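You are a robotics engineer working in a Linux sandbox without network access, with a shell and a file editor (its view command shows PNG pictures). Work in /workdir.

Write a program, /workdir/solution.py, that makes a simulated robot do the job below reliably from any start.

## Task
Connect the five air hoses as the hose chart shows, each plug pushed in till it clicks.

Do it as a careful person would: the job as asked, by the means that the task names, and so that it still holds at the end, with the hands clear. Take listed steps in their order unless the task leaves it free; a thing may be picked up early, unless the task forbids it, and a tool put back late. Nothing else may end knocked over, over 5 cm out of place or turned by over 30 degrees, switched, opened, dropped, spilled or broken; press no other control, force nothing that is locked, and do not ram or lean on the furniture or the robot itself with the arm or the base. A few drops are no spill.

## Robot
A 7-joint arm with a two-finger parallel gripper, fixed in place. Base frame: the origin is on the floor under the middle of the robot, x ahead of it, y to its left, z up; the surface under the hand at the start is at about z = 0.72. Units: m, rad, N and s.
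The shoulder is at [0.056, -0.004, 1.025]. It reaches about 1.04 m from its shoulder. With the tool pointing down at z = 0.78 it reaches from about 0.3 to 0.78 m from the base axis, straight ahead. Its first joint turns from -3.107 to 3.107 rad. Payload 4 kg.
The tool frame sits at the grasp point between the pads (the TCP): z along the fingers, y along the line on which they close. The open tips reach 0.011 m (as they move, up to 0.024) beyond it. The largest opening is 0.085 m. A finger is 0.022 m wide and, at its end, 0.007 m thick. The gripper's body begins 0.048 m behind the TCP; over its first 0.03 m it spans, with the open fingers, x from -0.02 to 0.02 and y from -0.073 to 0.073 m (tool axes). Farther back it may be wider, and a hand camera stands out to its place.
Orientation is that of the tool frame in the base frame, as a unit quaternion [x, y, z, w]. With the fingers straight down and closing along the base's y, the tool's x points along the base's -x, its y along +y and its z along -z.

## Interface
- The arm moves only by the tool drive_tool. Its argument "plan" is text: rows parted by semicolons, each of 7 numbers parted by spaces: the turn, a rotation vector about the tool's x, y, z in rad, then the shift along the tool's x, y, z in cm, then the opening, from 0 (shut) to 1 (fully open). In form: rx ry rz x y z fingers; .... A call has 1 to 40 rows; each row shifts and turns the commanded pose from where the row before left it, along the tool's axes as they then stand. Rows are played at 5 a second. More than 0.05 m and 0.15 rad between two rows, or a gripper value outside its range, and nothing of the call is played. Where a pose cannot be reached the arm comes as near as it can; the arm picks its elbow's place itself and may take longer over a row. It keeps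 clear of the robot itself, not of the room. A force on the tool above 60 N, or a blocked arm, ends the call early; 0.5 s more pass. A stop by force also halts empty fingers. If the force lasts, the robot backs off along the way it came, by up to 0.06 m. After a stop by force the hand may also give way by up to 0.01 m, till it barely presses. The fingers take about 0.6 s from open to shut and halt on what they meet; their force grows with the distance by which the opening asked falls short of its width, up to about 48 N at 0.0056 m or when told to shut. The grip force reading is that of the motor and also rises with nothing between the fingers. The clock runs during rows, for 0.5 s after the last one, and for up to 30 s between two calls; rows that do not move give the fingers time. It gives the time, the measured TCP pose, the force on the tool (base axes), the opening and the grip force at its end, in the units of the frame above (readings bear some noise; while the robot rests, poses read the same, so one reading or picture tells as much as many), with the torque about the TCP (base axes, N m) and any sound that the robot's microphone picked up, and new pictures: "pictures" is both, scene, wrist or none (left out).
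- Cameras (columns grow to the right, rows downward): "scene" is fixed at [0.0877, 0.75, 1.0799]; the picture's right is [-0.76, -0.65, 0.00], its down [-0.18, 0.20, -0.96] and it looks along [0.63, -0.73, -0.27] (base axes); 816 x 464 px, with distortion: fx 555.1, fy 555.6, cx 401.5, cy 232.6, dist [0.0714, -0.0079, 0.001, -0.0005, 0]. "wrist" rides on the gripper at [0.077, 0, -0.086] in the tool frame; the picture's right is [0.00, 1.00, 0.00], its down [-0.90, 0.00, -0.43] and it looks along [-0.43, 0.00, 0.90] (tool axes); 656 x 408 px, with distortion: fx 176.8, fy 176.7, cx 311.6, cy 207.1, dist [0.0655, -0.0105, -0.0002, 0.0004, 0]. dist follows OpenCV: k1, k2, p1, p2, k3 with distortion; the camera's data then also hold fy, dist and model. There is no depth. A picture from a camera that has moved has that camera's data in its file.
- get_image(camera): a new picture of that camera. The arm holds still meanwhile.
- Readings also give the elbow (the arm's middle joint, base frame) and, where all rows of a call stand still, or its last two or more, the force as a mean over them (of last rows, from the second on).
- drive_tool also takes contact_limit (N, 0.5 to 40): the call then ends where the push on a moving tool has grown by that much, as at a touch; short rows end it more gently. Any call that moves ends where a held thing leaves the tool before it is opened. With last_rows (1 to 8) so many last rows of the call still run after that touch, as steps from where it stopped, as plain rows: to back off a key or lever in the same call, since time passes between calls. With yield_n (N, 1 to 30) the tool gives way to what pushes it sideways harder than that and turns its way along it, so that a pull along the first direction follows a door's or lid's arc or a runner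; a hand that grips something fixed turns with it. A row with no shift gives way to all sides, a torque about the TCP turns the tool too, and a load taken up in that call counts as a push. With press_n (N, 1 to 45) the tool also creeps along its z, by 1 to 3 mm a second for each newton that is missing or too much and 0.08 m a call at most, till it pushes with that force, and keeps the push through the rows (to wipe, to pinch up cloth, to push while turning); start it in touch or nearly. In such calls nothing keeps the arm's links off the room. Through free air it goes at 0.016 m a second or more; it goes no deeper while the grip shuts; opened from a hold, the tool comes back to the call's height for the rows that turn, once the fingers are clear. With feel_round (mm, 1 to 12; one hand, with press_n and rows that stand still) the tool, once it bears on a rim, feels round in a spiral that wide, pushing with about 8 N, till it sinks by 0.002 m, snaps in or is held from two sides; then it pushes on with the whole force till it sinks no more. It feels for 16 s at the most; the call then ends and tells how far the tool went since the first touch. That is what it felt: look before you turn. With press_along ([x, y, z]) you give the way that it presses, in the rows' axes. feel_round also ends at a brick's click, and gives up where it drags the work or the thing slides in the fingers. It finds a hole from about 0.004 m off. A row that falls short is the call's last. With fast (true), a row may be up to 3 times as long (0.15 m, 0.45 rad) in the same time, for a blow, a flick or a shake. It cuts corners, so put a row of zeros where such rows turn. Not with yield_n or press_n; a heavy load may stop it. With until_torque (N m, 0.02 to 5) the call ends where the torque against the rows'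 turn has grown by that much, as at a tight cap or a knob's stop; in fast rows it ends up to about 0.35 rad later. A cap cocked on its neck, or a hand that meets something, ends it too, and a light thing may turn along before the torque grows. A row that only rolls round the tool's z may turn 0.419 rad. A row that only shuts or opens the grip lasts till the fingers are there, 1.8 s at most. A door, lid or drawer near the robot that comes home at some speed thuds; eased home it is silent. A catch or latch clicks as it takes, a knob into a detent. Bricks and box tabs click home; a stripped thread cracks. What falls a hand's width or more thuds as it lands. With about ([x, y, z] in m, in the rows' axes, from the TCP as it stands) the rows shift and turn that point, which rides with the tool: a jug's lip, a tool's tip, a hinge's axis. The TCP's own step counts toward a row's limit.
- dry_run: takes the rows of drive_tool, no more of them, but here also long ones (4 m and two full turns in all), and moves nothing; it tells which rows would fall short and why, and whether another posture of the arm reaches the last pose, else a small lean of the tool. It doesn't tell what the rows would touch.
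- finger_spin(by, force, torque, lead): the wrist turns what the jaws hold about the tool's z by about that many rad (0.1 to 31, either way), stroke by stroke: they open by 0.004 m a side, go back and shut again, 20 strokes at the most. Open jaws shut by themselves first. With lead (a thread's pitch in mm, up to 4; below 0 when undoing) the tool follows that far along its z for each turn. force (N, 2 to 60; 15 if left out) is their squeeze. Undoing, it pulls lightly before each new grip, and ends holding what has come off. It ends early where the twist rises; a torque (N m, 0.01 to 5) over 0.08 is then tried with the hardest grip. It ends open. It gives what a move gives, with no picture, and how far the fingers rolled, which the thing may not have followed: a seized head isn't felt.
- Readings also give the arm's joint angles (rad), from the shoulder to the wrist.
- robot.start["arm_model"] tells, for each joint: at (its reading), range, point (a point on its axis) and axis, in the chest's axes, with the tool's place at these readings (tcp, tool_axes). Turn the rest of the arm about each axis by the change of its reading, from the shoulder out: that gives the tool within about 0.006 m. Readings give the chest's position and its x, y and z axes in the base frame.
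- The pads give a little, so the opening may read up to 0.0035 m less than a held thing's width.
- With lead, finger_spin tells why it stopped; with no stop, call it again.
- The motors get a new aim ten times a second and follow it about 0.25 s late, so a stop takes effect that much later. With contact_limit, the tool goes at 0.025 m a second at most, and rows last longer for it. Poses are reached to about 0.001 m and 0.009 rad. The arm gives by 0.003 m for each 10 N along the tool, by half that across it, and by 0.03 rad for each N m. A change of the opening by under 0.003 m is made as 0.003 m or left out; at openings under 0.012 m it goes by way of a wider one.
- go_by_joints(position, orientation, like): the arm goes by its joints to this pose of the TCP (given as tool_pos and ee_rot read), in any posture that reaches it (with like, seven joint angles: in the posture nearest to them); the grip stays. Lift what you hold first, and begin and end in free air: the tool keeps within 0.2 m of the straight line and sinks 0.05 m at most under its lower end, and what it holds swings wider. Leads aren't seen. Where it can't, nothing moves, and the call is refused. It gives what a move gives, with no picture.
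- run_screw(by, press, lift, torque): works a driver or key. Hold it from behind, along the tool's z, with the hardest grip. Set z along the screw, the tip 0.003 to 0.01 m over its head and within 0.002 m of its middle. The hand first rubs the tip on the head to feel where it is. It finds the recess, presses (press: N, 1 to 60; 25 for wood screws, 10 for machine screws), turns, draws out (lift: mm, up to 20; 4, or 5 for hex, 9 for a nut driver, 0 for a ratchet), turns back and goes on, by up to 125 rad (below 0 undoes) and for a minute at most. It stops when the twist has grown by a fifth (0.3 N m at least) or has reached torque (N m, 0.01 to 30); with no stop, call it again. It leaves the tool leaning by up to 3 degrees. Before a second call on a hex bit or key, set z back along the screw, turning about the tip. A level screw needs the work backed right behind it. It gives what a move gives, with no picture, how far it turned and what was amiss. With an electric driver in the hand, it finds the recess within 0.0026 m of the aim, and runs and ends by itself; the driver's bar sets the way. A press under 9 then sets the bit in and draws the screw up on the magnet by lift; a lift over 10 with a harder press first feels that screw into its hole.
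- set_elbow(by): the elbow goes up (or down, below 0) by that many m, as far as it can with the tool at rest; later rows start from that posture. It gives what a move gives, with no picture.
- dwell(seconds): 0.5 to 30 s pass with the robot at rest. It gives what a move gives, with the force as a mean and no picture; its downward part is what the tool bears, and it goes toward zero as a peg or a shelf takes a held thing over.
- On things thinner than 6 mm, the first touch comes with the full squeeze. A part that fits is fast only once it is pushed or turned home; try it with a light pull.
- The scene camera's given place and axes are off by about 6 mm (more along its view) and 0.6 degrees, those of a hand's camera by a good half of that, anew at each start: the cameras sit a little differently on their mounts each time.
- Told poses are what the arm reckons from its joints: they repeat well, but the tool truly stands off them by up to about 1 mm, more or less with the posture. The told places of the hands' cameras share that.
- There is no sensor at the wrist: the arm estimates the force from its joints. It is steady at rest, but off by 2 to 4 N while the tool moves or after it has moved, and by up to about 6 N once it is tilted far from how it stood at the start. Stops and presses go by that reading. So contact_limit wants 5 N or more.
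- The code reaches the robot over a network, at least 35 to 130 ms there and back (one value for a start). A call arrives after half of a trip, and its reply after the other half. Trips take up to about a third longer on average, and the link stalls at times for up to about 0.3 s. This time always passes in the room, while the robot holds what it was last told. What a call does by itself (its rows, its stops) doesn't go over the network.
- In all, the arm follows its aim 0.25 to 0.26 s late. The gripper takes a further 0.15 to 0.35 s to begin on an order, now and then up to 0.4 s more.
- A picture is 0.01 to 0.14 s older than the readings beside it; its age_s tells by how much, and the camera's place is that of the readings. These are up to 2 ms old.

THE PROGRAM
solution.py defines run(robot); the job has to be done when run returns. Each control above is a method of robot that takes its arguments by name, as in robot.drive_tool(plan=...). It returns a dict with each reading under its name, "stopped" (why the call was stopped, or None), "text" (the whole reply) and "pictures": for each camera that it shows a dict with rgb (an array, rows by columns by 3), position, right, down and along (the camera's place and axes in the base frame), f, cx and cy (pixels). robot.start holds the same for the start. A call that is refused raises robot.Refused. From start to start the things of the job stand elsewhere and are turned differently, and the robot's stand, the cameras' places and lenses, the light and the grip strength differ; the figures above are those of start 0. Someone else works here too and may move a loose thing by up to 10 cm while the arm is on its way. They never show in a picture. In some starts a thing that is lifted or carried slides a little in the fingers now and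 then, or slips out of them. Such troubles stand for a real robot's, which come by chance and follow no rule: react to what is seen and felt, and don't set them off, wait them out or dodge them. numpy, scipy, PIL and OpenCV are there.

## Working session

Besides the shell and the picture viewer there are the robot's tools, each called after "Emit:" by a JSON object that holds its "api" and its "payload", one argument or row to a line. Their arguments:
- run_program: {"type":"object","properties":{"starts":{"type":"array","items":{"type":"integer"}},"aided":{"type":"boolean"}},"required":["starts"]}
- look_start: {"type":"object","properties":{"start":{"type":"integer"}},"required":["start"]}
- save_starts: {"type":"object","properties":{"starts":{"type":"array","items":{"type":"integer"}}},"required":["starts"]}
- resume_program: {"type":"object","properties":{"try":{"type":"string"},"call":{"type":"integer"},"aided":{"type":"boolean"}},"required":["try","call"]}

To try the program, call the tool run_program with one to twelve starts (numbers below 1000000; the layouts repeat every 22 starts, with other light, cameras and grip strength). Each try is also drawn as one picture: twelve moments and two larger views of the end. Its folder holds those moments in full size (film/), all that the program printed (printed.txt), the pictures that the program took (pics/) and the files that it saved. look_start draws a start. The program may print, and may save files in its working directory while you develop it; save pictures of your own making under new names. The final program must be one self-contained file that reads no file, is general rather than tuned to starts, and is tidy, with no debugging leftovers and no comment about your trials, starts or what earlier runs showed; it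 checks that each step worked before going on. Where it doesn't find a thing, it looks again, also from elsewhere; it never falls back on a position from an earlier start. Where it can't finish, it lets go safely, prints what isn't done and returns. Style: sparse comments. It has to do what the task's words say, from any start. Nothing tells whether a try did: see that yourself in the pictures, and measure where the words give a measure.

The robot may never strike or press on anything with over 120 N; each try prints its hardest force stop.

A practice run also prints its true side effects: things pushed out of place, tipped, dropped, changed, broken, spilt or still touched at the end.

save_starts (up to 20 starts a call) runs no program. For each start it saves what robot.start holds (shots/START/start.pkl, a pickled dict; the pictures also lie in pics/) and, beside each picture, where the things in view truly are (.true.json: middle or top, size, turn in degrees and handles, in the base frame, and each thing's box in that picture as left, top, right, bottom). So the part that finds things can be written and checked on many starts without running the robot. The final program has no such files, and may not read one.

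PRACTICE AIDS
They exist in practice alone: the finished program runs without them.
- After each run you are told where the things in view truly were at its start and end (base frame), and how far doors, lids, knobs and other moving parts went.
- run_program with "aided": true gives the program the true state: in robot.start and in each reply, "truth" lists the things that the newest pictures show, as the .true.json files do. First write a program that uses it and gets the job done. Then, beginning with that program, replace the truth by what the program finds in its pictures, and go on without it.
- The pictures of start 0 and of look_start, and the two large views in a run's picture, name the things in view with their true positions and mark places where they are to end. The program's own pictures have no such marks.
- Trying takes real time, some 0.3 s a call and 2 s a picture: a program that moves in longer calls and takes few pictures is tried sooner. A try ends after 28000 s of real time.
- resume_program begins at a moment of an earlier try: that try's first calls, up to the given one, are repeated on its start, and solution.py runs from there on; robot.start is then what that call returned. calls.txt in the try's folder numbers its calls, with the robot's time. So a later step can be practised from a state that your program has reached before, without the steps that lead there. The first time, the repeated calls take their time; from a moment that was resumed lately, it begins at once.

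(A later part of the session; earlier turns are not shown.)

```bash
cd /workdir; ls; wc -l src/*.py dbg.py; cat build.sh; cat src/00_head.py src/10_cam.py src/15_mask.py
```

```text
b1.py
ba0.py
black.pkl
blue.pkl
build.sh
coarse.py
dbg.py
dev.py
exp1.py
exp2.py
exp_head.py
green.pkl
lay.py
lib.py
mkblack.py
pics
post.py
red.pkl
resume.py
runs
shots
show.py
solution.py
src
src_013
start0
t1.py
t10.py
t11.py
t12.py
t13.py
t14.py
t15.py
t16.py
t17.py
t18.py
t19.py
t2.py
t3.py
t4.py
t5.py
t6.py
t7.py
t8.py
t9.py
tq.py
tr.sh
v
yellow.pkl
z2.py
   27 src/00_head.py
   88 src/10_cam.py
   34 src/15_mask.py
  107 src/20_rig.py
  235 src/30_plug.py
  143 src/40_arm.py
  548 src/50_job.py
   57 dbg.py
 1239 total
cd /workdir; cat src/[0-9]*.py dbg.py > solution.py; python3 -m pyflakes solution.py 2>/dev/null | head; python3 -c "import ast;ast.parse(open('solution.py').read())"
"""Connects the five air hoses to the test rig as the hose chart shows.

Rig frame: origin under the mouth of port P, u into the ports, v to the left, z up from the floor.
A pose is (u, v, z, yaw, pitch, roll); yaw is the way that a held plug points.
"""
import cv2
import numpy as np
from scipy import ndimage
from scipy.optimize import least_squares, minimize, nnls
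from scipy.spatial.transform import Rotation

PI = np.pi
rad = np.radians

PORTS = {"OPEN": 0.258, "SHUT": 0.198, "AIR": 0.126, "1": 0.072, "2": 0.036, "P": 0.0,
         "3": -0.036, "4": -0.072, "PUSH": -0.125, "BACK": -0.189}
CHART = {"black": ("P", "AIR"), "yellow": ("1", "OPEN"), "red": ("2", "SHUT"),
         "green": ("3", "PUSH"), "blue": ("4", "BACK")}
TABLE_Z = 0.72
PORT_HEIGHT = 0.040
FULL_OPEN = 0.085
SHOULDER = np.array([0.06, 0.0, 1.025])
HAND_LENGTH = 0.3095
WRIST_TORQUE = 9.5
NEAREST, FARTHEST = 0.25, 0.715
EDGE = -0.193
GRIP_BEHIND = 0.006


def unit(angle):
    return np.array([np.cos(angle), np.sin(angle), 0.0])


def wrap(angle):
    return (angle + PI) % (2 * PI) - PI


def turn_z(angle):
    return Rotation.from_euler("z", angle).as_matrix()


def tool_axes(pose):
    yaw, pitch, roll = pose[3:]
    return Rotation.from_euler("ZYX", [yaw, -pitch, roll]).as_matrix() * [-1, 1, -1]


def tip_reach(opening):
    """How far the finger tips stand beyond the TCP."""
    return 0.024 - 0.057 + np.sqrt(0.057 ** 2 - (opening / 2 - 0.006) ** 2)


def sample(image, pixels):
    return ndimage.map_coordinates(image, [pixels[..., 1], pixels[..., 0]], order=1, mode="constant")


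class Camera:
    def __init__(self, picture, position, axes):
        self.picture, self.position, self.axes = picture, position, axes
        self.focal = np.array([picture["f"], picture.get("fy", picture["f"])])
        self.centre = np.array([picture["cx"], picture["cy"]])
        self.dist = np.array(picture.get("dist", np.zeros(5)), float)

    @classmethod
    def told(cls, picture):
        axes = np.array([picture["right"], picture["down"], picture["along"]], float).T
        return cls(picture, np.array(picture["position"], float), Rotation.from_matrix(axes).as_matrix())

    def remounted(self, mount):
        return Camera(self.picture, self.position + self.axes @ mount[:3],
                      self.axes @ Rotation.from_rotvec(mount[3:]).as_matrix())

    def within(self, origin, axes):
        return Camera(self.picture, (self.position - origin) @ axes, axes.T @ self.axes)

    def project(self, points):
        c = (np.asarray(points) - self.position) @ self.axes
        depth = np.maximum(c[..., 2], 1e-6)
        x, y = c[..., 0] / depth, c[..., 1] / depth
        r2 = x * x + y * y
        k1, k2, p1, p2, k3 = self.dist
        r2c = np.minimum(r2, 4.5)
        gain = 1 + r2c * (k1 + r2c * (k2 + r2c * k3))
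        bent = np.stack([x * gain + 2 * p1 * x * y + p2 * (r2 + 2 * x * x),
                         y * gain + 2 * p2 * x * y + p1 * (r2 + 2 * y * y)], -1)
        return np.where((r2 < 4.5)[..., None], bent * self.focal + self.centre, -99.0)

    def rays(self, pixels):
        matrix = np.array([[self.focal[0], 0, self.centre[0]], [0, self.focal[1], self.centre[1]], [0, 0, 1]])
        flat = cv2.undistortPoints(np.asarray(pixels, float).reshape(-1, 1, 2), matrix, self.dist)[:, 0]
        return (np.c_[flat, np.ones(len(flat))] @ self.axes.T).reshape(*np.shape(pixels)[:-1], 3)


def white_balanced(rgb):
    image = rgb.astype(np.float32) + 4
    logs = np.log(image)
    tint = np.stack([logs[..., 0] - logs[..., 1], logs[..., 2] - logs[..., 1]], -1)
    tint = tint[(image.mean(2) > 45) & (image.max(2) < 240)][::7]
    cast = np.zeros(2)
    for reach in (0.25, 0.15, 0.1, 0.07):
        near = tint[np.linalg.norm(tint - cast, axis=1) < reach]
        if len(near) > 100:
            cast = np.median(near, axis=0)
    return image * np.exp([-cast[0], 0, -cast[1]]).astype(np.float32)


def hues(image):
    r, g, b = image[..., 0], image[..., 1], image[..., 2]
    top = image.max(2) + 10
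    return {"red": (r - np.maximum(g, b)) / top, "blue": (b - np.maximum(r, g)) / top,
            "yellow": (np.minimum(r, g) - b) / top, "green": (g - np.maximum(r, b)) / top}


def grid(xs, ys, z):
    x, y = np.meshgrid(xs, ys, indexing="ij")
    return np.stack([x, y, np.full_like(x, z)], -1)


LENS_PLACE = np.array([0.0772, 0.0, -0.0862])
LENS_AXES = np.array([[0, -0.9022, -0.4313], [1, 0, 0], [0, -0.4313, 0.9022]])


def hand_camera(reply, mount):
    """The wrist camera in the tool frame."""
    return Camera(reply["pictures"]["wrist"], LENS_PLACE, LENS_AXES).remounted(mount)


def gripper_parts(opening):
    """Points in the tool frame whose hulls hold the parts of the gripper."""
    gap, tip = opening / 2, tip_reach(min(opening, FULL_OPEN))
    parts = [((0.0115, gap, gap + 0.008, tip), (0.0115, gap, gap + 0.008, tip - 0.04)),
             ((0.012, gap + 0.005, gap + 0.016, tip - 0.012), (0.016, gap + 0.002, gap + 0.026, tip - 0.045)),
             ((0.02, gap - 0.001, gap + 0.036, tip - 0.042), (0.02, min(gap, 0.012), 0.08, -0.075)),
             ((0.02, -0.01, 0.04, -0.05), (0.035, -0.01, 0.04, -0.075))]
    for part in parts:
        for side in (-1, 1):
            ends = np.array([[(x * half, side * y, z) for x in (-1, 0, 1) for y in (inner, outer)]
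                             for half, inner, outer, z in part])
            yield np.concatenate([ends[0] + t * (ends[1] - ends[0]) for t in np.linspace(0, 1, 11)])


def finger_free(reply, mount):
    """1 where the wrist picture is not hidden by the gripper."""
    camera = hand_camera(reply, mount)
    free = np.ones(camera.picture["rgb"].shape[:2], np.float32)
    for points in gripper_parts(reply["gripper_width"]):
        pixels = camera.project(points)
        cv2.fillConvexPoly(free, cv2.convexHull(np.round(pixels[pixels[:, 0] != -99]).astype(np.int32)), 0)
    free[330:] = 0
    return free
```

```bash
cd /workdir; cat src/40_arm.py dbg.py
```

```text
class Arm:
    """Keeps the commanded pose and turns poses of the rig frame into rows."""

    def __init__(self, robot):
        self.robot, self.reply = robot, robot.start
        self.rig = Rig(0.0, 0.0, 0.0)
        self.opening = min(self.reply["gripper_width"], FULL_OPEN)
        self.heard = ""
        self.begin_here()

    def begin_here(self):
        self.position, self.axes = self.measured()
        # The yaw is counted on through whole turns, in step with the last joint.
        near = self.bearing - PI + self.reply["joint angles"][6]
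        self.yaw = near + wrap(np.arctan2(-self.axes[1, 0], -self.axes[0, 0]) - near)

    @property
    def bearing(self):
        return np.arctan2(self.position[1], self.position[0])

    @property
    def flipped(self):
        return self.reply["joint angles"][5] < 0

    def unflip(self):
        """Bends the wrist the usual way again, by joints and in short stretches, high over the table."""
        model, start = self.robot.start["arm_model"], np.array(self.reply["joint angles"])
        for joints in np.linspace(start, [self.bearing, 0.15, 0, 1.45, 0, 1.55, 0], 6)[1:]:
            position, turn = np.array(model["tcp"]), Rotation.from_matrix(np.transpose(model["tool_axes"]))
            for point, axis, change in list(zip(model["point"], model["axis"], joints - model["at"]))[::-1]:
                step = Rotation.from_rotvec(change * np.array(axis))
                position, turn = point + step.apply(position - point), step * turn
            self.reply = self.robot.go_by_joints(position=(position + self.reply["chest position"]).tolist(),
                                                 orientation=turn.as_quat().tolist(), like=joints.tolist())
            self.begin_here()

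    def measured(self):
        return np.array(self.reply["tool_pos"]), Rotation.from_quat(self.reply["ee_rot"]).as_matrix()

    def local(self, position, axes):
        yaw, pitch, roll = Rotation.from_matrix(axes * [-1, 1, -1]).as_euler("ZYX")
        yaw = self.yaw + wrap(yaw - self.yaw) - self.rig.yaw
        return np.r_[(position - self.rig.origin) @ self.rig.axes, yaw, -pitch, roll]

    @property
    def pose(self):
        return self.local(self.position, self.axes)

    @property
    def actual(self):
        return self.local(*self.measured())

    @property
    def force(self):
        return np.array(self.reply.get("mean force", self.reply["contact_force"])) @ self.rig.axes

    def leaned(self, pose, may_pitch=True):
        """The pose with the least lean that keeps the wrist neither too near the shoulder nor too far."""
        offset = pose[:3] - (SHOULDER - self.rig.origin) @ self.rig.axes
        outward = np.arctan2(offset[1], offset[0]) - pose[3]
        way = np.array([-np.cos(outward) * may_pitch, -np.sin(outward)])
        way /= np.linalg.norm(way) + 1e-9
        for lean in sorted(rad(np.arange(-35, 36)), key=abs):
            leaned = np.r_[pose[:4], lean * way]
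            if NEAREST <= np.linalg.norm(offset - HAND_LENGTH * tool_axes(leaned)[:, 2]) <= FARTHEST:
                return leaned
        return np.r_[pose[:4], 0, 0]

    def steps(self, poses, step, turn):
        here, out = self.pose, []
        for pose in poses:
            pose = self.leaned(np.array(pose)) if len(pose) == 4 else np.array(pose)
            change = pose - here
            n = int(np.ceil(max(np.linalg.norm(change[:3]) / step, np.abs(change[3:]).sum() / turn, 1e-9)))
            out += [here + change * (k + 1) / n for k in range(n)]
            here = pose
        return [(self.rig.origin + self.rig.axes @ p[:3], self.rig.axes @ tool_axes(p), self.rig.yaw + p[3])
                for p in out]

    def plan(self, steps):
        position, axes, rows = self.position, self.axes, []
        for next_position, next_axes, _ in steps:
            turn = Rotation.from_matrix(axes.T @ next_axes).as_rotvec()
            shift = 100 * (next_position - position) @ axes
            rows.append(" ".join(f"{x:.6f}" for x in (*turn, *shift, self.opening / FULL_OPEN)))
            position, axes = next_position, next_axes
        return "; ".join(rows)

    def go(self, *poses, step=0.04, turn=0.14, opening=None, rest=1, look=False, limit=None):
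        """Moves through the poses. Gives False if the move was stopped on its way."""
        if opening is not None:
            self.opening = opening
        steps = self.steps(poses or [self.pose], step, turn)
        steps += steps[-1:] * rest
        far = np.linalg.norm(steps[-1][0] - self.position) > 0.012
        self.heard = ""
        while steps:
            batch, steps = steps[:40], steps[40:]
            options = {"contact_limit": limit} if limit else {}
            if look and not steps:
                options["pictures"] = "wrist"
            self.reply = self.robot.drive_tool(plan=self.plan(batch), **options)
            self.heard += str(self.reply.get("heard", ""))
            if "on the row's line" in str(self.reply["stopped"]):
                self.resume_on(batch)
                return False
            if self.reply["stopped"] or "out of reach" in self.reply["text"]:
                self.yaw = min(batch, key=lambda b: np.linalg.norm(b[1] - self.measured()[1]))[2]
                self.position, self.axes = self.measured()
                return False
            self.position, self.axes, self.yaw = batch[-1]
        if far and np.linalg.norm(self.force) < 5:
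            self.catch_up()
        return True

    def catch_up(self):
        """Stops leave the commanded pose a little uncertain; in free air the readings tell it."""
        position, axes = self.measured()
        self.position = self.position + 0.4 * (position - self.position)
        self.axes = self.axes @ Rotation.from_rotvec(0.3 * Rotation.from_matrix(self.axes.T @ axes).as_rotvec()).as_matrix()

    def strongest(self):
        """The level push that the wrist's joints can bear, with the fingers pointing down."""
        bend, roll = self.reply["joint angles"][5:]
        return min(WRIST_TORQUE / HAND_LENGTH / max(abs(np.cos(roll)), abs(np.sin(roll) * np.sin(bend))), 50)

    def resume_on(self, batch):
        """After a stop the commanded pose lies on the rows' line, as far along as the tool got."""
        position, axes = self.measured()
        line = [(self.position, self.axes, self.yaw)] + batch
        options = []
        for (p0, a0, yaw), (p1, a1, _) in zip(line, line[1:]):
            turn = Rotation.from_matrix(a0.T @ a1).as_rotvec()
            options += [(p0 + t * (p1 - p0), a0 @ Rotation.from_rotvec(t * turn).as_matrix(), yaw)
                        for t in np.linspace(0, 1, 21)]
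        self.position, self.axes, self.yaw = min(
            options, key=lambda o: np.linalg.norm(o[0] - position) + 0.02 * np.linalg.norm(o[1] - axes))

    def grip(self, opening, look=False):
        self.go(opening=opening, rest=4, look=look)
        return self.reply["gripper_width"]


import pickle, time
LOG = []
KNOWN = {'time', 'tool_pos', 'ee_rot', 'contact_force', 'ft_torque', 'gripper_width', 'grasp_force', 'joint angles', 'elbow', 'chest position', 'chest axes', 'pictures', 'text', 'stopped', 'truth', "joints allow a turn about the tool's z of", 'mean force'}
STATE = {}
TRACE = open('trace.txt', 'w')
def note(*a):
    print(*a, file=TRACE, flush=True)
    if 'MISHAP' in str(a[0]) or 'INSERT' in str(a[0]) and not a[-1]: print(LOG[-1]['n'], *[str(x)[:70] for x in a])
class Spy:
    def __init__(s, robot):
        s.r = robot; s.start = robot.start; s.Refused = robot.Refused; s.n = 0
    def __getattr__(s, name):
        def call(**kw):
            r = getattr(s.r, name)(**kw); s.n += 1
            if name == 'dry_run':
                if 'would fall short' in r: note(s.n, 'dry', r['text'])
                return r
            arm = STATE.get('arm'); e = dict(r); e['n'] = s.n
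            import inspect
            e['where'] = '/'.join(f.function for f in inspect.stack(0)[1:7][::-1] if f.function not in ('go', 'call', 'run', 'grip', 'move', 'look', 'connect_all', 'first_end', 'second_end', '<module>', 'main', '_run_code'))
            if arm: e['rig'] = dict(arm.rig.__dict__)
            if r['pictures']:
                e['pictures'] = {k: dict(p, rgb=None, png=cv2.imencode('.png', p['rgb'])[1]) for k, p in r['pictures'].items()}
            LOG.append(e)
            if arm and 'tool_pos' in r:
                p = (np.array(r['tool_pos']) - arm.rig.origin) @ arm.rig.axes
                a = Rotation.from_quat(r['ee_rot']).as_matrix(); y, pt, ro = np.degrees(Rotation.from_matrix(arm.rig.axes.T @ a * [-1, 1, -1]).as_euler('ZYX'))
                F = np.array(r['contact_force']) @ arm.rig.axes
                note(s.n, '%.0fs' % r['time'], e['where'], '[%.4f %.4f %.4f] %.0f %.0f %.0f' % (*p, y, -pt, ro), 'w%.1f' % (r['gripper_width'] * 1000), 'F[%.0f %.0f %.0f]' % tuple(F), 'q7 %.1f' % r['joint angles'][6], 'PIC' if r['pictures'] else '', *['%s: %s' % (k, str(v)[:60]) for k, v in r.items() if k not in KNOWN])
            return r
        return call
_init = Arm.__init__
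def _spy_init(self, robot):
    _init(self, robot); STATE['arm'] = self
Arm.__init__ = _spy_init
_run = run
def run(robot):
    try:
        _run(Spy(robot))
    finally:
        pickle.dump(LOG, open('log.pkl', 'wb'))

def _true(job):
    e = job.arm.reply; rig = job.rig
    loc = lambda c: (np.array(c) - rig.origin) @ rig.axes
    p = loc(e['tool_pos']); R = rig.axes.T @ Rotation.from_quat(e['ee_rot']).as_matrix()
    T = [t for t in e.get('truth') or [] if t['name'].endswith('hose plug') and np.linalg.norm(loc(t['centre']) - p - 0.018 * R[:, 2]) < 0.03]
    if not T: return None
    t = min(T, key=lambda t: np.linalg.norm(loc(t['centre']) - p - 0.018 * R[:, 2])); c = (loc(t['centre']) - p) @ R
    return -c[0], c[2], rad(t['tilt'] - 90) - job.arm.actual[4]
def TRUTH(job):
    t = _true(job)
    return 'T %.4f %.4f %.0f' % (t[0], t[1], np.degrees(t[2])) if t else ''
def TRUE_SEAT(job, seat):
    return list(_true(job) or seat)
```

```bash
cd /workdir; cat src/50_job.py
```

```text
class Mishap(Exception):
    """A step did not work."""


# Couplers, blocks, signs, piston rod and chart: the low and the high corner, with z from the table.
OBSTACLES = np.array([[(0, -0.2, 0.029), (0.025, 0.269, 0.051)], [(0.025, -0.208, 0), (0.1, 0.277, 0.072)],
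                      [(0.024, -0.2, 0), (0.07, 0.27, 0.097)], [(0.045, -0.228, 0.03), (0.065, -0.2, 0.05)],
                      [(0.12, -0.24, 0), (0.43, 0.29, 0.275)]])
CAMERA_CASE = np.mgrid[0.035:0.095:5j, -0.045:0.045:7j, -0.12:-0.078:2j].reshape(3, -1).T
SEATED = -0.011
CARRY_HEIGHT = 0.35


def rig_distance(points, table, plugged=()):
    """How near the points come to the rig, with a plug in each of these ports."""
    boxes = np.array([*OBSTACLES, *([(-0.075, PORTS[port] - 0.008, 0.03), (0, PORTS[port] + 0.008, 0.048)] for port in plugged)])
    points = (points - [0, 0, table])[..., None, :]
    return np.linalg.norm(np.maximum(np.maximum(boxes[:, 0] - points, points - boxes[:, 1]), 0), axis=-1).min()


def on_left(colour):
    return PORTS[CHART[colour][1]] > 0


class Job:
    def __init__(self, robot):
        self.arm = Arm(robot)
        self.joined, self.not_home, self.bad_grips = set(), set(), []
        self.failures = dict.fromkeys(CHART, 0)
        self.seat = self.free_force = self.colour = None

    @property
    def rig(self):
        return self.arm.rig

    @property
    def table(self):
        return self.arm.rig.table

    def move(self, *poses, **options):
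        if not self.arm.go(*poses, **options):
            raise Mishap(self.arm.reply["stopped"] or "a pose is out of reach")

    def look(self, *poses, **options):
        self.move(*poses, look=True, **options)
        return View(self.arm.reply, self.rig)

    def above(self, pose):
        """The way to a pose, over everything that stands on the table."""
        here = self.arm.pose
        height = max(self.table + 0.12, min(here[2], pose[2]))
        return np.r_[here[:2], max(here[2], height), here[3:]], np.r_[pose[:2], max(pose[2], height), pose[3:]], pose

    def look_down(self, u, v, height):
        """A view from above, which leaves the hand open and the wrist in its usual posture."""
        pose = (u, v, self.table + height, -PI)
        view = self.look(*self.above(pose), opening=FULL_OPEN)
        if self.arm.flipped:
            self.move((-0.13, v, self.table + 0.4, -PI))
            self.arm.unflip()
            view = self.look(pose)
        return view

    def strain(self, place, yaw):
        """How far past its half turn the last joint would have to go there, were the elbow kept upright."""
        line = place + self.rig.origin @ self.rig.axes
        return abs(PI + yaw - np.arctan2(line[1], line[0])) - PI

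    def route(self, colour):
        """The port to begin a hose with, and the yaw to come at it with."""
        inner, outer = CHART[colour]
        natural = 0 if on_left(colour) else -2 * PI
        other = -2 * PI - natural
        strain = self.strain(self.rig.port(inner), natural)
        if strain < max(self.strain(self.rig.port(outer), other), rad(10)):
            return outer, natural
        return inner, other

    def handy(self, place, yaw, side):
        """The yaw, by whole turns, that the wrist can take at that place and that is nearest to the side."""
        yaws = wrap(yaw + PI) - PI + 2 * PI * np.array([-1, 0, 1])
        return min(yaws, key=lambda y: abs(y - side) + 100 * max(self.strain(place, y) - rad(12), 0))

    # Finding the rig

    def spot(self):
        score, x, y, yaw = spot_rig(Camera.told(self.arm.reply["pictures"]["wrist"]))
        note("spot", score)  # dev
        if score > 1.2:
            self.arm.rig = Rig(x, y, yaw)
        return score > 1.2

    def find_rig(self):
        arm = self.arm
        elsewhere = [(0.42 * np.cos(b), 0.42 * np.sin(b), 1.08, b - PI) for b in (0, 0.6, -0.6)]
        while not self.spot():
            if not elsewhere:
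                raise Mishap("the rig was not found")
            self.move(elsewhere.pop(0), look=True)
        flipped = arm.pose[3] < -PI
        self.move((-0.06, 0.03, 1.0, arm.pose[3]), (-0.06, 0.03, 0.92, rad(-335 if flipped else -25)), look=True)
        self.spot()
        self.touch_table(rad(-270 if flipped else -90))
        tour = [(-0.055, 0.22, 0.065, -10), (-0.045, 0.12, 0.11, -20), (-0.06, 0.02, 0.065, -35),
                (-0.09, -0.1, 0.065, -90), (-0.09, 0.15, 0.065, -90), (-0.09, 0.15, 0.065, -270),
                (-0.09, -0.1, 0.065, -270), (-0.06, 0.08, 0.065, -325), (-0.045, -0.03, 0.11, -340),
                (-0.055, -0.15, 0.065, -350)]
        replies = []
        for _ in range(2):
            for u, v, height, yaw in tour[::-1] if arm.pose[3] < -PI else tour:
                arm.go((u, v, self.table + height, rad(yaw)), look=True, opening=FULL_OPEN)
                replies.append(arm.reply)
            count = self.rig.fit(replies)
            note("fit", count, self.table, self.rig.mount.round(4))  # dev
            if count >= 15:
                return
        raise Mishap("the ports were not found")

    def touch_table(self, yaw):
        view = View(self.arm.reply, self.rig)
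        patch = grid(np.arange(-0.02, 0.02, 0.003), np.arange(-0.02, 0.02, 0.003), self.table + 0.003)
        v = min((0.03, -0.02, 0.08), key=lambda v: round(view.clutter(patch + [-0.08, v, 0]).mean(), 1))
        self.move((-0.08, v, self.table + 0.08, yaw), opening=0.015)
        if self.arm.go((-0.08, v, self.table + 0.034, yaw), step=0.005, limit=8):
            self.arm.go((-0.08, v, self.table - 0.02, yaw), step=0.001, limit=6)
        self.rig.table = self.arm.actual[2] - tip_reach(0.015)
        self.move((-0.08, v, self.table + 0.08, yaw))

    # Picking a loose hose up

    def low(self, spot, yaw, opening=2 * PLUG_RADIUS, pitch=None, gap=0.0012):
        """The pose whose finger tips, just off the table, have a plug at that spot between them."""
        pose = self.arm.leaned(np.r_[spot[:2], self.table + 0.025, yaw])
        if pitch is not None:
            pose[4] = pitch
        axes = tool_axes(pose)
        height = gap + np.abs(axes[2]) @ [0.011, opening / 2 + 0.007, tip_reach(opening)]
        pose[:3] = np.r_[spot[:2], self.table + PLUG_RADIUS] + axes[:, 2] * (height - PLUG_RADIUS) / axes[2, 2]
        return pose

    def clearance(self, pose, opening, plugged):
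        points = np.concatenate([*gripper_parts(opening), CAMERA_CASE])
        return rig_distance(pose[:3] + points @ tool_axes(pose).T, self.table, plugged)

    def choose_grip(self, view, colour, centre, yaw, plugged):
        """The best way to take a lying plug: (cost, pose, opening), or None if there is no room."""
        yaw = self.handy(centre, yaw, self.route(colour)[1])
        finger = np.array([(x, side, z) for x in np.linspace(-0.012, 0.012, 7) for side in (-1, 1) for z in (0, 0.004, 0.008)])
        options = []
        for pitch, ahead in ((None, 0), (None, -0.004), (-20, 0), (-30, 0.003), (-42, 0.005)):
            for opening, twist in ((0.03, 0), (0.03, -12), (0.03, 12), (0.021, 0)):
                spot = centre + (ahead - GRIP_BEHIND) * unit(yaw)
                pose = self.low(spot, yaw + rad(twist), pitch=pitch and rad(pitch))
                if self.clearance(pose, opening, plugged) > 0.003:
                    prints = (spot - [0, 0, 0.004] + finger[:, :1] * unit(pose[3])
                              + finger[:, 1:2] * (opening / 2 + finger[:, 2:] - 0.002) * unit(pose[3] + PI / 2))
                    failed = sum(np.linalg.norm(bad[:2] - pose[:2]) < 0.01 and abs(bad[3] - pose[3]) < rad(7)
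                                 and wide == opening for bad, wide in self.bad_grips)
                    cost = (10 * view.clutter(prints, colour).mean() + 3 * abs(pose[4]) + 50 * abs(ahead)
                            + abs(twist) / 50 + 0.2 * (opening < 0.025) + failed)
                    options.append((cost, pose, opening))
        return min(options, key=lambda option: option[0], default=None)

    def loose_plug(self, view, colour, around, reach):
        """The plug of that colour that is best to take: (centre, yaw) or None."""
        found = [(centre, yaw, score) for centre, yaw, score in view.plugs(colour, around, reach)
                 if score > (0.42 if colour == "black" else 0.65) and centre[0] < (0.08 if colour == "black" else 0.2)]
        note("  plugs", colour, [(c[:2].round(3).tolist(), round(np.degrees(y)), round(float(s), 2)) for c, y, s in found])  # dev
        best = max(found, key=lambda p: p[2] - 2 * max(p[0][0], 0) - 0.1 * np.cos(p[1]), default=None)
        return best and best[:2]

    def next_hose(self, colours):
        """Looks over the table for the hose that is best to take next: (colour, centre, yaw, path, view)."""
        own = 0.36 if on_left(colours[0]) else -0.29
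        alike = [colour for colour in colours if on_left(colour) == on_left(colours[0])]
        for u, v in ((0, own), (0, own * 0.45), (0, own * 1.35), (0.08, own), (0, -own * 0.2), (0, -own)):
            high = self.look_down(-0.02, v, 0.26)
            near = self.look_down(u - 0.09, v, 0.15)
            options = []
            for rank, colour in enumerate(alike):
                plug = self.loose_plug(near, colour, (u - 0.06, v), 0.17)
                grip = plug and self.choose_grip(near, colour, *plug, self.joined)
                if grip:
                    centre, yaw = plug
                    path = high.trace(colour, centre - 0.028 * unit(yaw), yaw + PI, 0.23)
                    later = self.choose_grip(near, colour, *plug, set(PORTS) - set(CHART[colour]))
                    boxed_in = not later or later[0] > grip[0] + 0.3
                    in_front = -0.215 < centre[1] < 0.285
                    cost = (0.6 * rank + 0.4 * high.covered(colour, path) + (-3 if boxed_in else grip[0])
                            - 1.5 * in_front + 1.5 * self.failures[colour])
                    note("  cost", colour, round(cost, 2), "covered", high.covered(colour, path), "grip", round(grip[0], 2), boxed_in)  # dev
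                    options.append((cost, colour, centre, yaw, path, near))
            if options:
                return min(options, key=lambda option: option[0])[1:]
        self.failures[colours[0]] += 2
        raise Mishap(f"the {colours[0]} hose was not found")

    def holds_plug(self):
        return 0.0125 < self.arm.reply["gripper_width"] < 0.0165

    def see_seat(self, colour, resting=False):
        """Looks how the plug sits in the closed fingers. Gives whether that could be told."""
        *seat, score = View(self.arm.reply, self.rig).held_plug(colour, self.seat, resting)
        note("  seat", colour, resting, "%.4f %.4f %.1f %.2f" % (seat[0], seat[1], np.degrees(seat[2]), score), TRUTH(self))  # dev
        if score > 1.3:
            self.seat = np.array(seat)
        return score > 1.3

    def see_resting_seat(self, colour):
        pose = self.arm.actual
        depth = (self.table + PLUG_RADIUS - pose[2]) / tool_axes(pose)[2, 2]
        self.seat = np.array([GRIP_BEHIND, depth, -pose[4]])
        return self.see_seat(colour, resting=True)

    def take(self, colour, centre, yaw, view):
        """Closes the fingers on a lying plug. Gives whether the grip is square."""
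        grip = self.choose_grip(view, colour, centre, yaw, self.joined)
        for _ in range(3):
            hover = grip[1] - np.r_[0.065 * tool_axes(grip[1])[:, 2], 0, 0, 0]
            while self.clearance(hover, 0.04, self.joined) < 0.005:
                hover[2] += 0.01
            view = self.look(*self.above(hover), opening=0.04)
            plug = self.loose_plug(view, colour, centre, 0.025) or self.loose_plug(view, colour, centre, 0.12)
            if not plug:
                raise Mishap("the plug is not where it was")
            moved = np.linalg.norm(plug[0] - centre) > 0.01 or abs(wrap(plug[1] - yaw)) > rad(20)
            centre, yaw = plug
            grip = self.choose_grip(view, colour, centre, yaw, self.joined)
            if not grip:
                raise Mishap("there is no room for the fingers")
            if not moved:
                break
        _, pose, opening = grip
        self.bad_grips.append((pose, opening))
        self.move(np.r_[pose[:2], max(hover[2] - 0.015, pose[2] + 0.05), pose[3:]], opening=opening, step=0.01, rest=2)
        if not self.arm.go(pose, step=0.005, limit=8 + 4 * min(self.failures[colour], 3)):
            if self.arm.actual[2] > pose[2] + 0.002:
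                raise Mishap("the fingers met something")
        self.arm.grip(0, look=True)
        if not self.holds_plug():
            raise Mishap("the fingers missed the plug")
        self.bad_grips.pop()
        return abs(pose[4]) < rad(12)

    def drag_out(self, colour):
        """Draws a plug that has too little room round it out onto the open table, and lets it go."""
        pose = self.arm.pose
        v = max(pose[1], 0.32) if pose[1] > 0 else min(pose[1], -0.24)
        goal = np.r_[min(pose[0] - 0.05, -0.09), v, pose[2], -PI, pose[4:]]
        lift = np.array([0, 0, 0.012, 0, 0, 0])
        self.move(pose + lift, goal + lift, goal + 0.1 * lift, step=0.012, turn=0.08)
        self.arm.grip(0.026)
        self.move(goal + 6 * lift)

    def lift(self, colour, path):
        """Takes the held hose off the table, clear of the rig."""
        pose = self.arm.pose
        outward = 1 if pose[1] > 0.035 else -1
        inside = (path[:, 0] > 0.035) & (path[:, 0] < 0.085) & (path[:, 1] > -0.2) & (path[:, 1] < 0.27)
        if inside.sum() > 5:
            tunnel = path[inside][0]
            self.move(pose + [0, 0, 0.012, 0, 0, 0], step=0.01)
            self.move((-0.3, tunnel[1] + outward * 0.05, self.table + 0.04, -PI), step=0.005, turn=0.05, limit=15)
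            self.move((-0.22, tunnel[1] + outward * 0.1, self.table + 0.17, -PI), step=0.02)
            pose = self.arm.pose
        v = max(pose[1], 0.33) if outward > 0 else min(pose[1], -0.27)
        if rig_distance(path + [0, 0, 0.03], self.table) < 0.015 and inside.sum() <= 5:
            self.move((*pose[:2], self.table + 0.04, pose[3]), (pose[0], v, self.table + 0.05, pose[3]), step=0.015)
        self.move((pose[0], v, self.table + 0.2, pose[3]), (-0.04, v, self.table + CARRY_HEIGHT, pose[3]), step=0.03, look=True)

    # Plugging in

    def holding(self, centre, yaw):
        """The pose that puts the held plug level at that place."""
        ahead, beyond, pitch = self.seat
        pose = self.arm.leaned(np.r_[centre + [0, 0, beyond], yaw], may_pitch=False)
        pose[4] = -pitch
        pose[:3] = centre - tool_axes(pose) @ [-ahead, 0, beyond]
        return pose

    def plug_place(self):
        pose = self.arm.actual
        return pose[:3] + tool_axes(pose) @ [-self.seat[0], 0, self.seat[1]]

    def line_up(self, colour, place, side):
        for _ in range(3):
            self.move(self.holding(place, side), step=0.015, turn=0.08, rest=2, look=True)
            if not self.holds_plug():
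                raise Mishap("the plug slipped out")
            before = self.seat
            self.see_seat(colour)
            if (np.abs(self.seat - before) < [0.003, 0.002, rad(4)]).all():
                return

    def push(self, farthest):
        """Pushes on step by step, rocking the plug so that it does not bind. Gives whether it clicked."""
        arm = self.arm
        start, free, stalls = arm.pose, self.free_force, 0
        pose, held = start.copy(), np.array([-self.seat[0], 0, self.seat[1]])
        rocks = rad(np.array([(0, 0, 7), (0, 2.5, 0), (0, 0, 7), (2, 0, 0)]))
        for count in range(24):
            force = arm.force - free
            missed = count > 2 and self.plug_place()[0] + PLUG_TIP < 0.0035
            if "snap" in arm.heard or missed or arm.actual[0] > farthest or stalls > 4:
                break
            if -force[0] < arm.strongest() - 3:
                pose[:3] += np.r_[0.003, np.clip(force[1:] * 0.00015, -0.001, 0.001)]
                pose[4] = start[4] + rad(0.06) * max(-force[0], 0)
            else:
                stalls += 1
            rock = rocks[stalls % 4] * (-force[0] > 11)
            poses = [pose + np.r_[0, 0, 0, way * rock] for way in (1, -1)]
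            for rocked in poses:
                rocked[:3] += (tool_axes(pose) - tool_axes(rocked)) @ held
            arm.go(*poses, pose, step=0.0015, turn=0.07)
        clicked = "snap" in arm.heard
        note("  push", clicked, "F %.0f" % -force[0], "depth %.4f" % (self.plug_place()[0] + PLUG_TIP), "stalls", stalls)  # dev
        arm.go(np.r_[arm.actual[0] - 0.0005, start[1:]], step=0.005)
        return clicked

    def push_from_behind(self, port, side):
        """Pushes a plug that rests in its port by its shoulder, with the fingers round the ferrule."""
        self.seat = np.array([0.011 - BODY[0], 0.018, 0.0])
        behind = self.holding(self.rig.port(port) + [-0.022, 0, 0], side)
        self.move(behind, opening=0.022, step=0.01)
        self.arm.grip(0.0095)
        self.free_force = self.arm.force
        self.arm.go(behind + [0.005, 0, 0, 0, 0, 0], step=0.002, limit=10)
        return self.push(SEATED + 0.003 - self.seat[0])

    def let_go(self):
        self.arm.grip(0.022)
        pose = self.arm.pose
        self.move(pose + [-0.003, 0, 0.04, 0, 0, 0], np.r_[pose[:4] + [-0.015, 0, 0.085, 0], 0, 0], step=0.02)

    def insert(self, colour, port, side):
        mouth = self.rig.port(port)
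        self.move(self.holding(mouth + [-0.055, 0, 0.03], side), step=0.025, turn=0.1)
        for dv, dz in ((0, 0), (0, 2.5), (0, -2.5), (0, 5), (0, -5), (2.5, 0), (-2.5, 0), (0, 0)):
            line = mouth + [0, dv / 1000, dz / 1000]
            self.line_up(colour, line + [-0.044, 0, 0], side)
            self.move(self.holding(line + [-PLUG_TIP - 0.005, 0, 0], side), step=0.005)
            self.free_force = self.arm.force
            self.arm.go(self.holding(line + [-0.0165, 0, 0], side), step=0.002, limit=12)
            clicked = self.push(-0.0115)
            if not clicked and self.plug_place()[0] + PLUG_TIP > 0.005:
                self.arm.grip(0.022)
                clicked = self.push_from_behind(port, side)
                note("  INSERT from behind", colour, port, clicked, False)  # dev
                break
            if clicked:
                break
        note("  INSERT", colour, port, clicked)  # dev
        if not clicked:
            raise Mishap(f"the plug did not click into port {port}")
        self.joined.add(port)
        self.let_go()

    def press_home(self, port):
        self.colour = next(colour for colour in CHART if port in CHART[colour])
        self.failures[self.colour] += 1
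        self.not_home.remove(port)
        mouth = self.rig.port(port)
        side = min((0, -2 * PI), key=lambda yaw: self.strain(mouth, yaw))
        self.move(*self.above((-0.05, mouth[1], self.table + 0.12, side)), opening=0.022)
        self.push_from_behind(port, side)
        self.let_go()

    def first_end(self, colours):
        colour, centre, yaw, path, view = self.next_hose(colours)
        self.colour = colour
        if not self.take(colour, centre, yaw, view):
            return self.drag_out(colour)
        if self.see_resting_seat(colour) and not -0.003 < self.seat[0] < 0.0145:
            raise Mishap("the plug is not well between the fingers")
        port, side = self.route(colour)
        pose, height, v = self.arm.pose, self.table + CARRY_HEIGHT, self.rig.sides[port]
        if abs(pose[3] - side) < rad(70) and pose[0] < -0.03:
            self.move((*pose[:2], self.table + 0.045, pose[3]), (-0.06, pose[1], self.table + 0.1, pose[3]), step=0.02)
        else:
            self.lift(colour, path)
            self.move((-0.04, self.arm.pose[1], height, (pose[3] + side) / 2), (0.0, v, height, side), step=0.03, turn=0.12)
            self.move((-0.085, v, height - 0.08, side), (-0.085, v, self.table + 0.12, side), step=0.03)
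        self.insert(colour, port, side)

    # Fetching the end that hangs over the table's edge

    def lane(self, start, end):
        """How far from the ports a plug is best led along the table from one v to another."""
        vs, depth = np.linspace(start, end, 20), 0.135
        for ports in CHART.values():
            if self.joined.issuperset(ports):
                a, b = (PORTS[port] for port in ports)
                within = np.clip(1 - ((2 * vs - a - b) / (abs(a - b) + 0.02)) ** 2, 0, 1)
                depth = max(depth, 0.065 + (0.11 - 0.19 * abs(a - b)) * np.sqrt(within).max())
        return -min(depth, 0.153)

    def pinch_hose(self, colour, port):
        """Pinches a hose about half way from the port that it is plugged into. Gives the length up to there."""
        tail = self.rig.port(port) + [SEATED + FERRULE[0], 0, 0]
        view = self.look_down(-0.16, tail[1], 0.15)
        ray = tail - view.camera.position
        path = view.trace(colour, view.camera.position + ray * (self.table + 0.004 - view.camera.position[2]) / ray[2], PI, 0.2)
        lengths = np.r_[0, np.cumsum(np.linalg.norm(np.diff(path, axis=0), axis=1))] + tail[0] - path[0, 0]
        options = []
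        for k in np.flatnonzero((lengths > 0.115) & (lengths < 0.155) & (np.minimum.accumulate(path[:, 0]) > EDGE + 0.014)):
            along = path[k + 2] - path[k - 3]
            yaw = np.arctan2(along[1], along[0])
            patch = path[k] + grid(np.linspace(-0.012, 0.012, 7), np.linspace(-0.024, 0.024, 17), 0) @ turn_z(yaw).T
            seen = view.flat(colour, path[k - 3:k + 3]).mean()
            options.append((10 * view.clutter(patch, colour).mean() + 10 * abs(lengths[k] - 0.14) - seen, seen, k, yaw))
        _, seen, k, yaw = min(options, default=(0, 0, 0, 0))
        note("  hose", path[k].round(3), round(np.degrees(yaw)), round(seen, 2), round(lengths[k], 3))  # dev
        if seen < 0.3:
            raise Mishap(f"the {colour} hose was not found")
        pinch = self.low(path[k], self.handy(path[k], yaw, -PI), gap=0.0025)
        self.move(pinch + [0, 0, 0.05, 0, 0, 0], pinch + [0, 0, 0.03, 0, 0, 0], opening=0.034, step=0.025)
        self.arm.go(pinch, step=0.005, limit=8)
        if not 0.003 < self.arm.grip(0) < 0.008:
            raise Mishap("the fingers missed the hose")
        return lengths[k]

    def fetch(self, colour, port, sweep):
        """Swings a hose's free end onto the table and runs the fingers along it to the plug."""
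        arm, v = self.arm, self.rig.sides[port]

        def station(aside, degrees, inward=0.0, **options):
            return self.low(np.array([lane + inward, v + sweep * aside]), -PI - sweep * rad(degrees), **options)

        length = self.pinch_hose(colour, port)
        lane = max(self.lane(v + sweep * 0.07, v + sweep * 0.21), -0.035 - 0.84 * length)
        aside = np.sqrt((0.885 * length) ** 2 - (lane + 0.035) ** 2)
        pose, up = arm.pose, np.array([0, 0, 1, 0, 0, 0])
        raised = 0.88 * pose[:2] + 0.12 * np.array([-0.035, v])
        self.move((*raised, self.table + 0.11, pose[3]), station(aside - 0.015, 100) + 0.075 * up, step=0.02)
        self.move(station(aside, 100) + 0.013 * up, step=0.015)
        arm.go(station(aside, 95, gap=0.0015), step=0.004, limit=8, look=True)
        if arm.reply["gripper_width"] < 0.003:
            raise Mishap("the hose slipped out")
        arm.grip(0.016)
        self.move(station(aside + 0.025, 80, gap=0.0015), step=0.008)
        before, aside = aside + 0.04, 0.15
        natural = 97 + 370 * (lane + 0.135)
        for _ in range(7):
            # With the fingers askew, the plug's shoulder cannot catch on them.
            self.move(*(station(s, 55, 0.006, opening=0.046, gap=0.002) for s in (before, aside)),
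                      opening=0.046, step=0.008, turn=0.1, look=True)
            self.move(station(aside, natural), opening=0.03, step=0.004)
            width = arm.grip(0, look=True)
            if not 0.003 < width < 0.0165:
                break
            ahead = 0.031 if width < 0.0055 else 0.027
            if self.holds_plug():
                self.see_resting_seat(colour)
                ahead = self.seat[0]
                if ahead < 0.0145:
                    if ahead > -0.003:
                        return
                    break
            before, aside = aside, aside + ahead - 0.009
        raise Mishap("the plug got away")

    def second_end(self, colour):
        self.colour = colour
        first, second = sorted(CHART[colour], key=lambda port: port not in self.joined)
        sweep = np.sign(PORTS[second] - PORTS[first])
        side = -PI - sweep * PI
        self.fetch(colour, first, sweep)
        pose = self.arm.pose
        self.move((*pose[:2], self.table + 0.09, pose[3]),
                  (-0.075, self.rig.sides[second] + sweep * 0.03, self.table + 0.1, side + sweep * rad(30)), step=0.02, turn=0.1)
        self.insert(colour, second, side)

    # The whole job

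    def survey(self):
        """Looks which plugs are in their ports and which of these stand out. Two views have to agree on a change."""
        views = [self.look_down(-0.06, v, 0.13) for v in (0.25, 0.18, 0.08, 0.0, -0.1, -0.18)]
        for colour, ports in CHART.items():
            for port in ports:
                nearest = sorted(views, key=lambda view: abs(view.camera.position[1] - PORTS[port]))[:2]
                places = [u for u in (view.plug_in_port(colour, port) for view in nearest) if u is not None]
                note("  survey", port, np.round(places, 4))  # dev
                if not places:
                    self.joined.discard(port)
                    self.not_home.discard(port)
                elif (max(places) < SEATED - 0.0028) if port in self.joined else (len(places) == 2):
                    note("  MISHAP survey", port, np.round(places, 4))  # dev
                    self.joined.add(port)
                    self.not_home.add(port)

    def let_go_safely(self):
        """Lays down whatever is held and raises the hand."""
        arm = self.arm
        pose = arm.pose
        if arm.opening == 0 and arm.reply["gripper_width"] > 0.003 and pose[2] > self.table + 0.045:
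            u = np.clip(pose[0], -0.13, -0.1)
            arm.go((u, *pose[1:4]), (u, pose[1], min(pose[2], self.table + 0.09), pose[3]), step=0.02)
            arm.go((u, pose[1], self.table + 0.03, pose[3]), step=0.005, limit=10)
        arm.grip(max(arm.opening, 0.022))
        pose = arm.pose
        arm.go(pose + [0, 0, 0.04, 0, 0, 0], (*pose[:2], max(pose[2] + 0.04, self.table + 0.13), pose[3]), step=0.02)

    def unfinished(self):
        return [colour for colour in ("yellow", "red", "black", "blue", "green")
                if not self.joined.issuperset(CHART[colour]) or self.not_home.intersection(CHART[colour])]

    def connect_all(self):
        surveyed, shaken = False, False
        for _ in range(50):
            left = [colour for colour in self.unfinished() if self.failures[colour] < 6]
            if surveyed and not left:
                return
            loose = [port for colour in left for port in CHART[colour] if port in self.not_home]
            begun = [colour for colour in left if self.joined.intersection(CHART[colour])]
            self.colour, surveyed = None, False
            try:
                if shaken or not left:
                    shaken = False
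                    self.survey()
                    surveyed = True
                elif loose:
                    self.press_home(loose[0])
                elif begun:
                    self.second_end(begun[0])
                else:
                    self.first_end(left)
            except (Mishap, self.arm.robot.Refused) as mishap:
                note("  MISHAP", self.colour, mishap)  # dev
                if self.colour:
                    self.failures[self.colour] += 1
                    shaken = True
                self.let_go_safely()


def run(robot):
    job = Job(robot)
    try:
        job.find_rig()
        job.connect_all()
        job.move(*job.above((-0.1, 0.03, job.table + 0.28, -PI)))
    except (Mishap, robot.Refused) as mishap:
        print("Stopped:", mishap)
        job.let_go_safely()
    for colour in job.unfinished():
        print(f"Not done: the {colour} hose, {' to '.join(CHART[colour])}")
```

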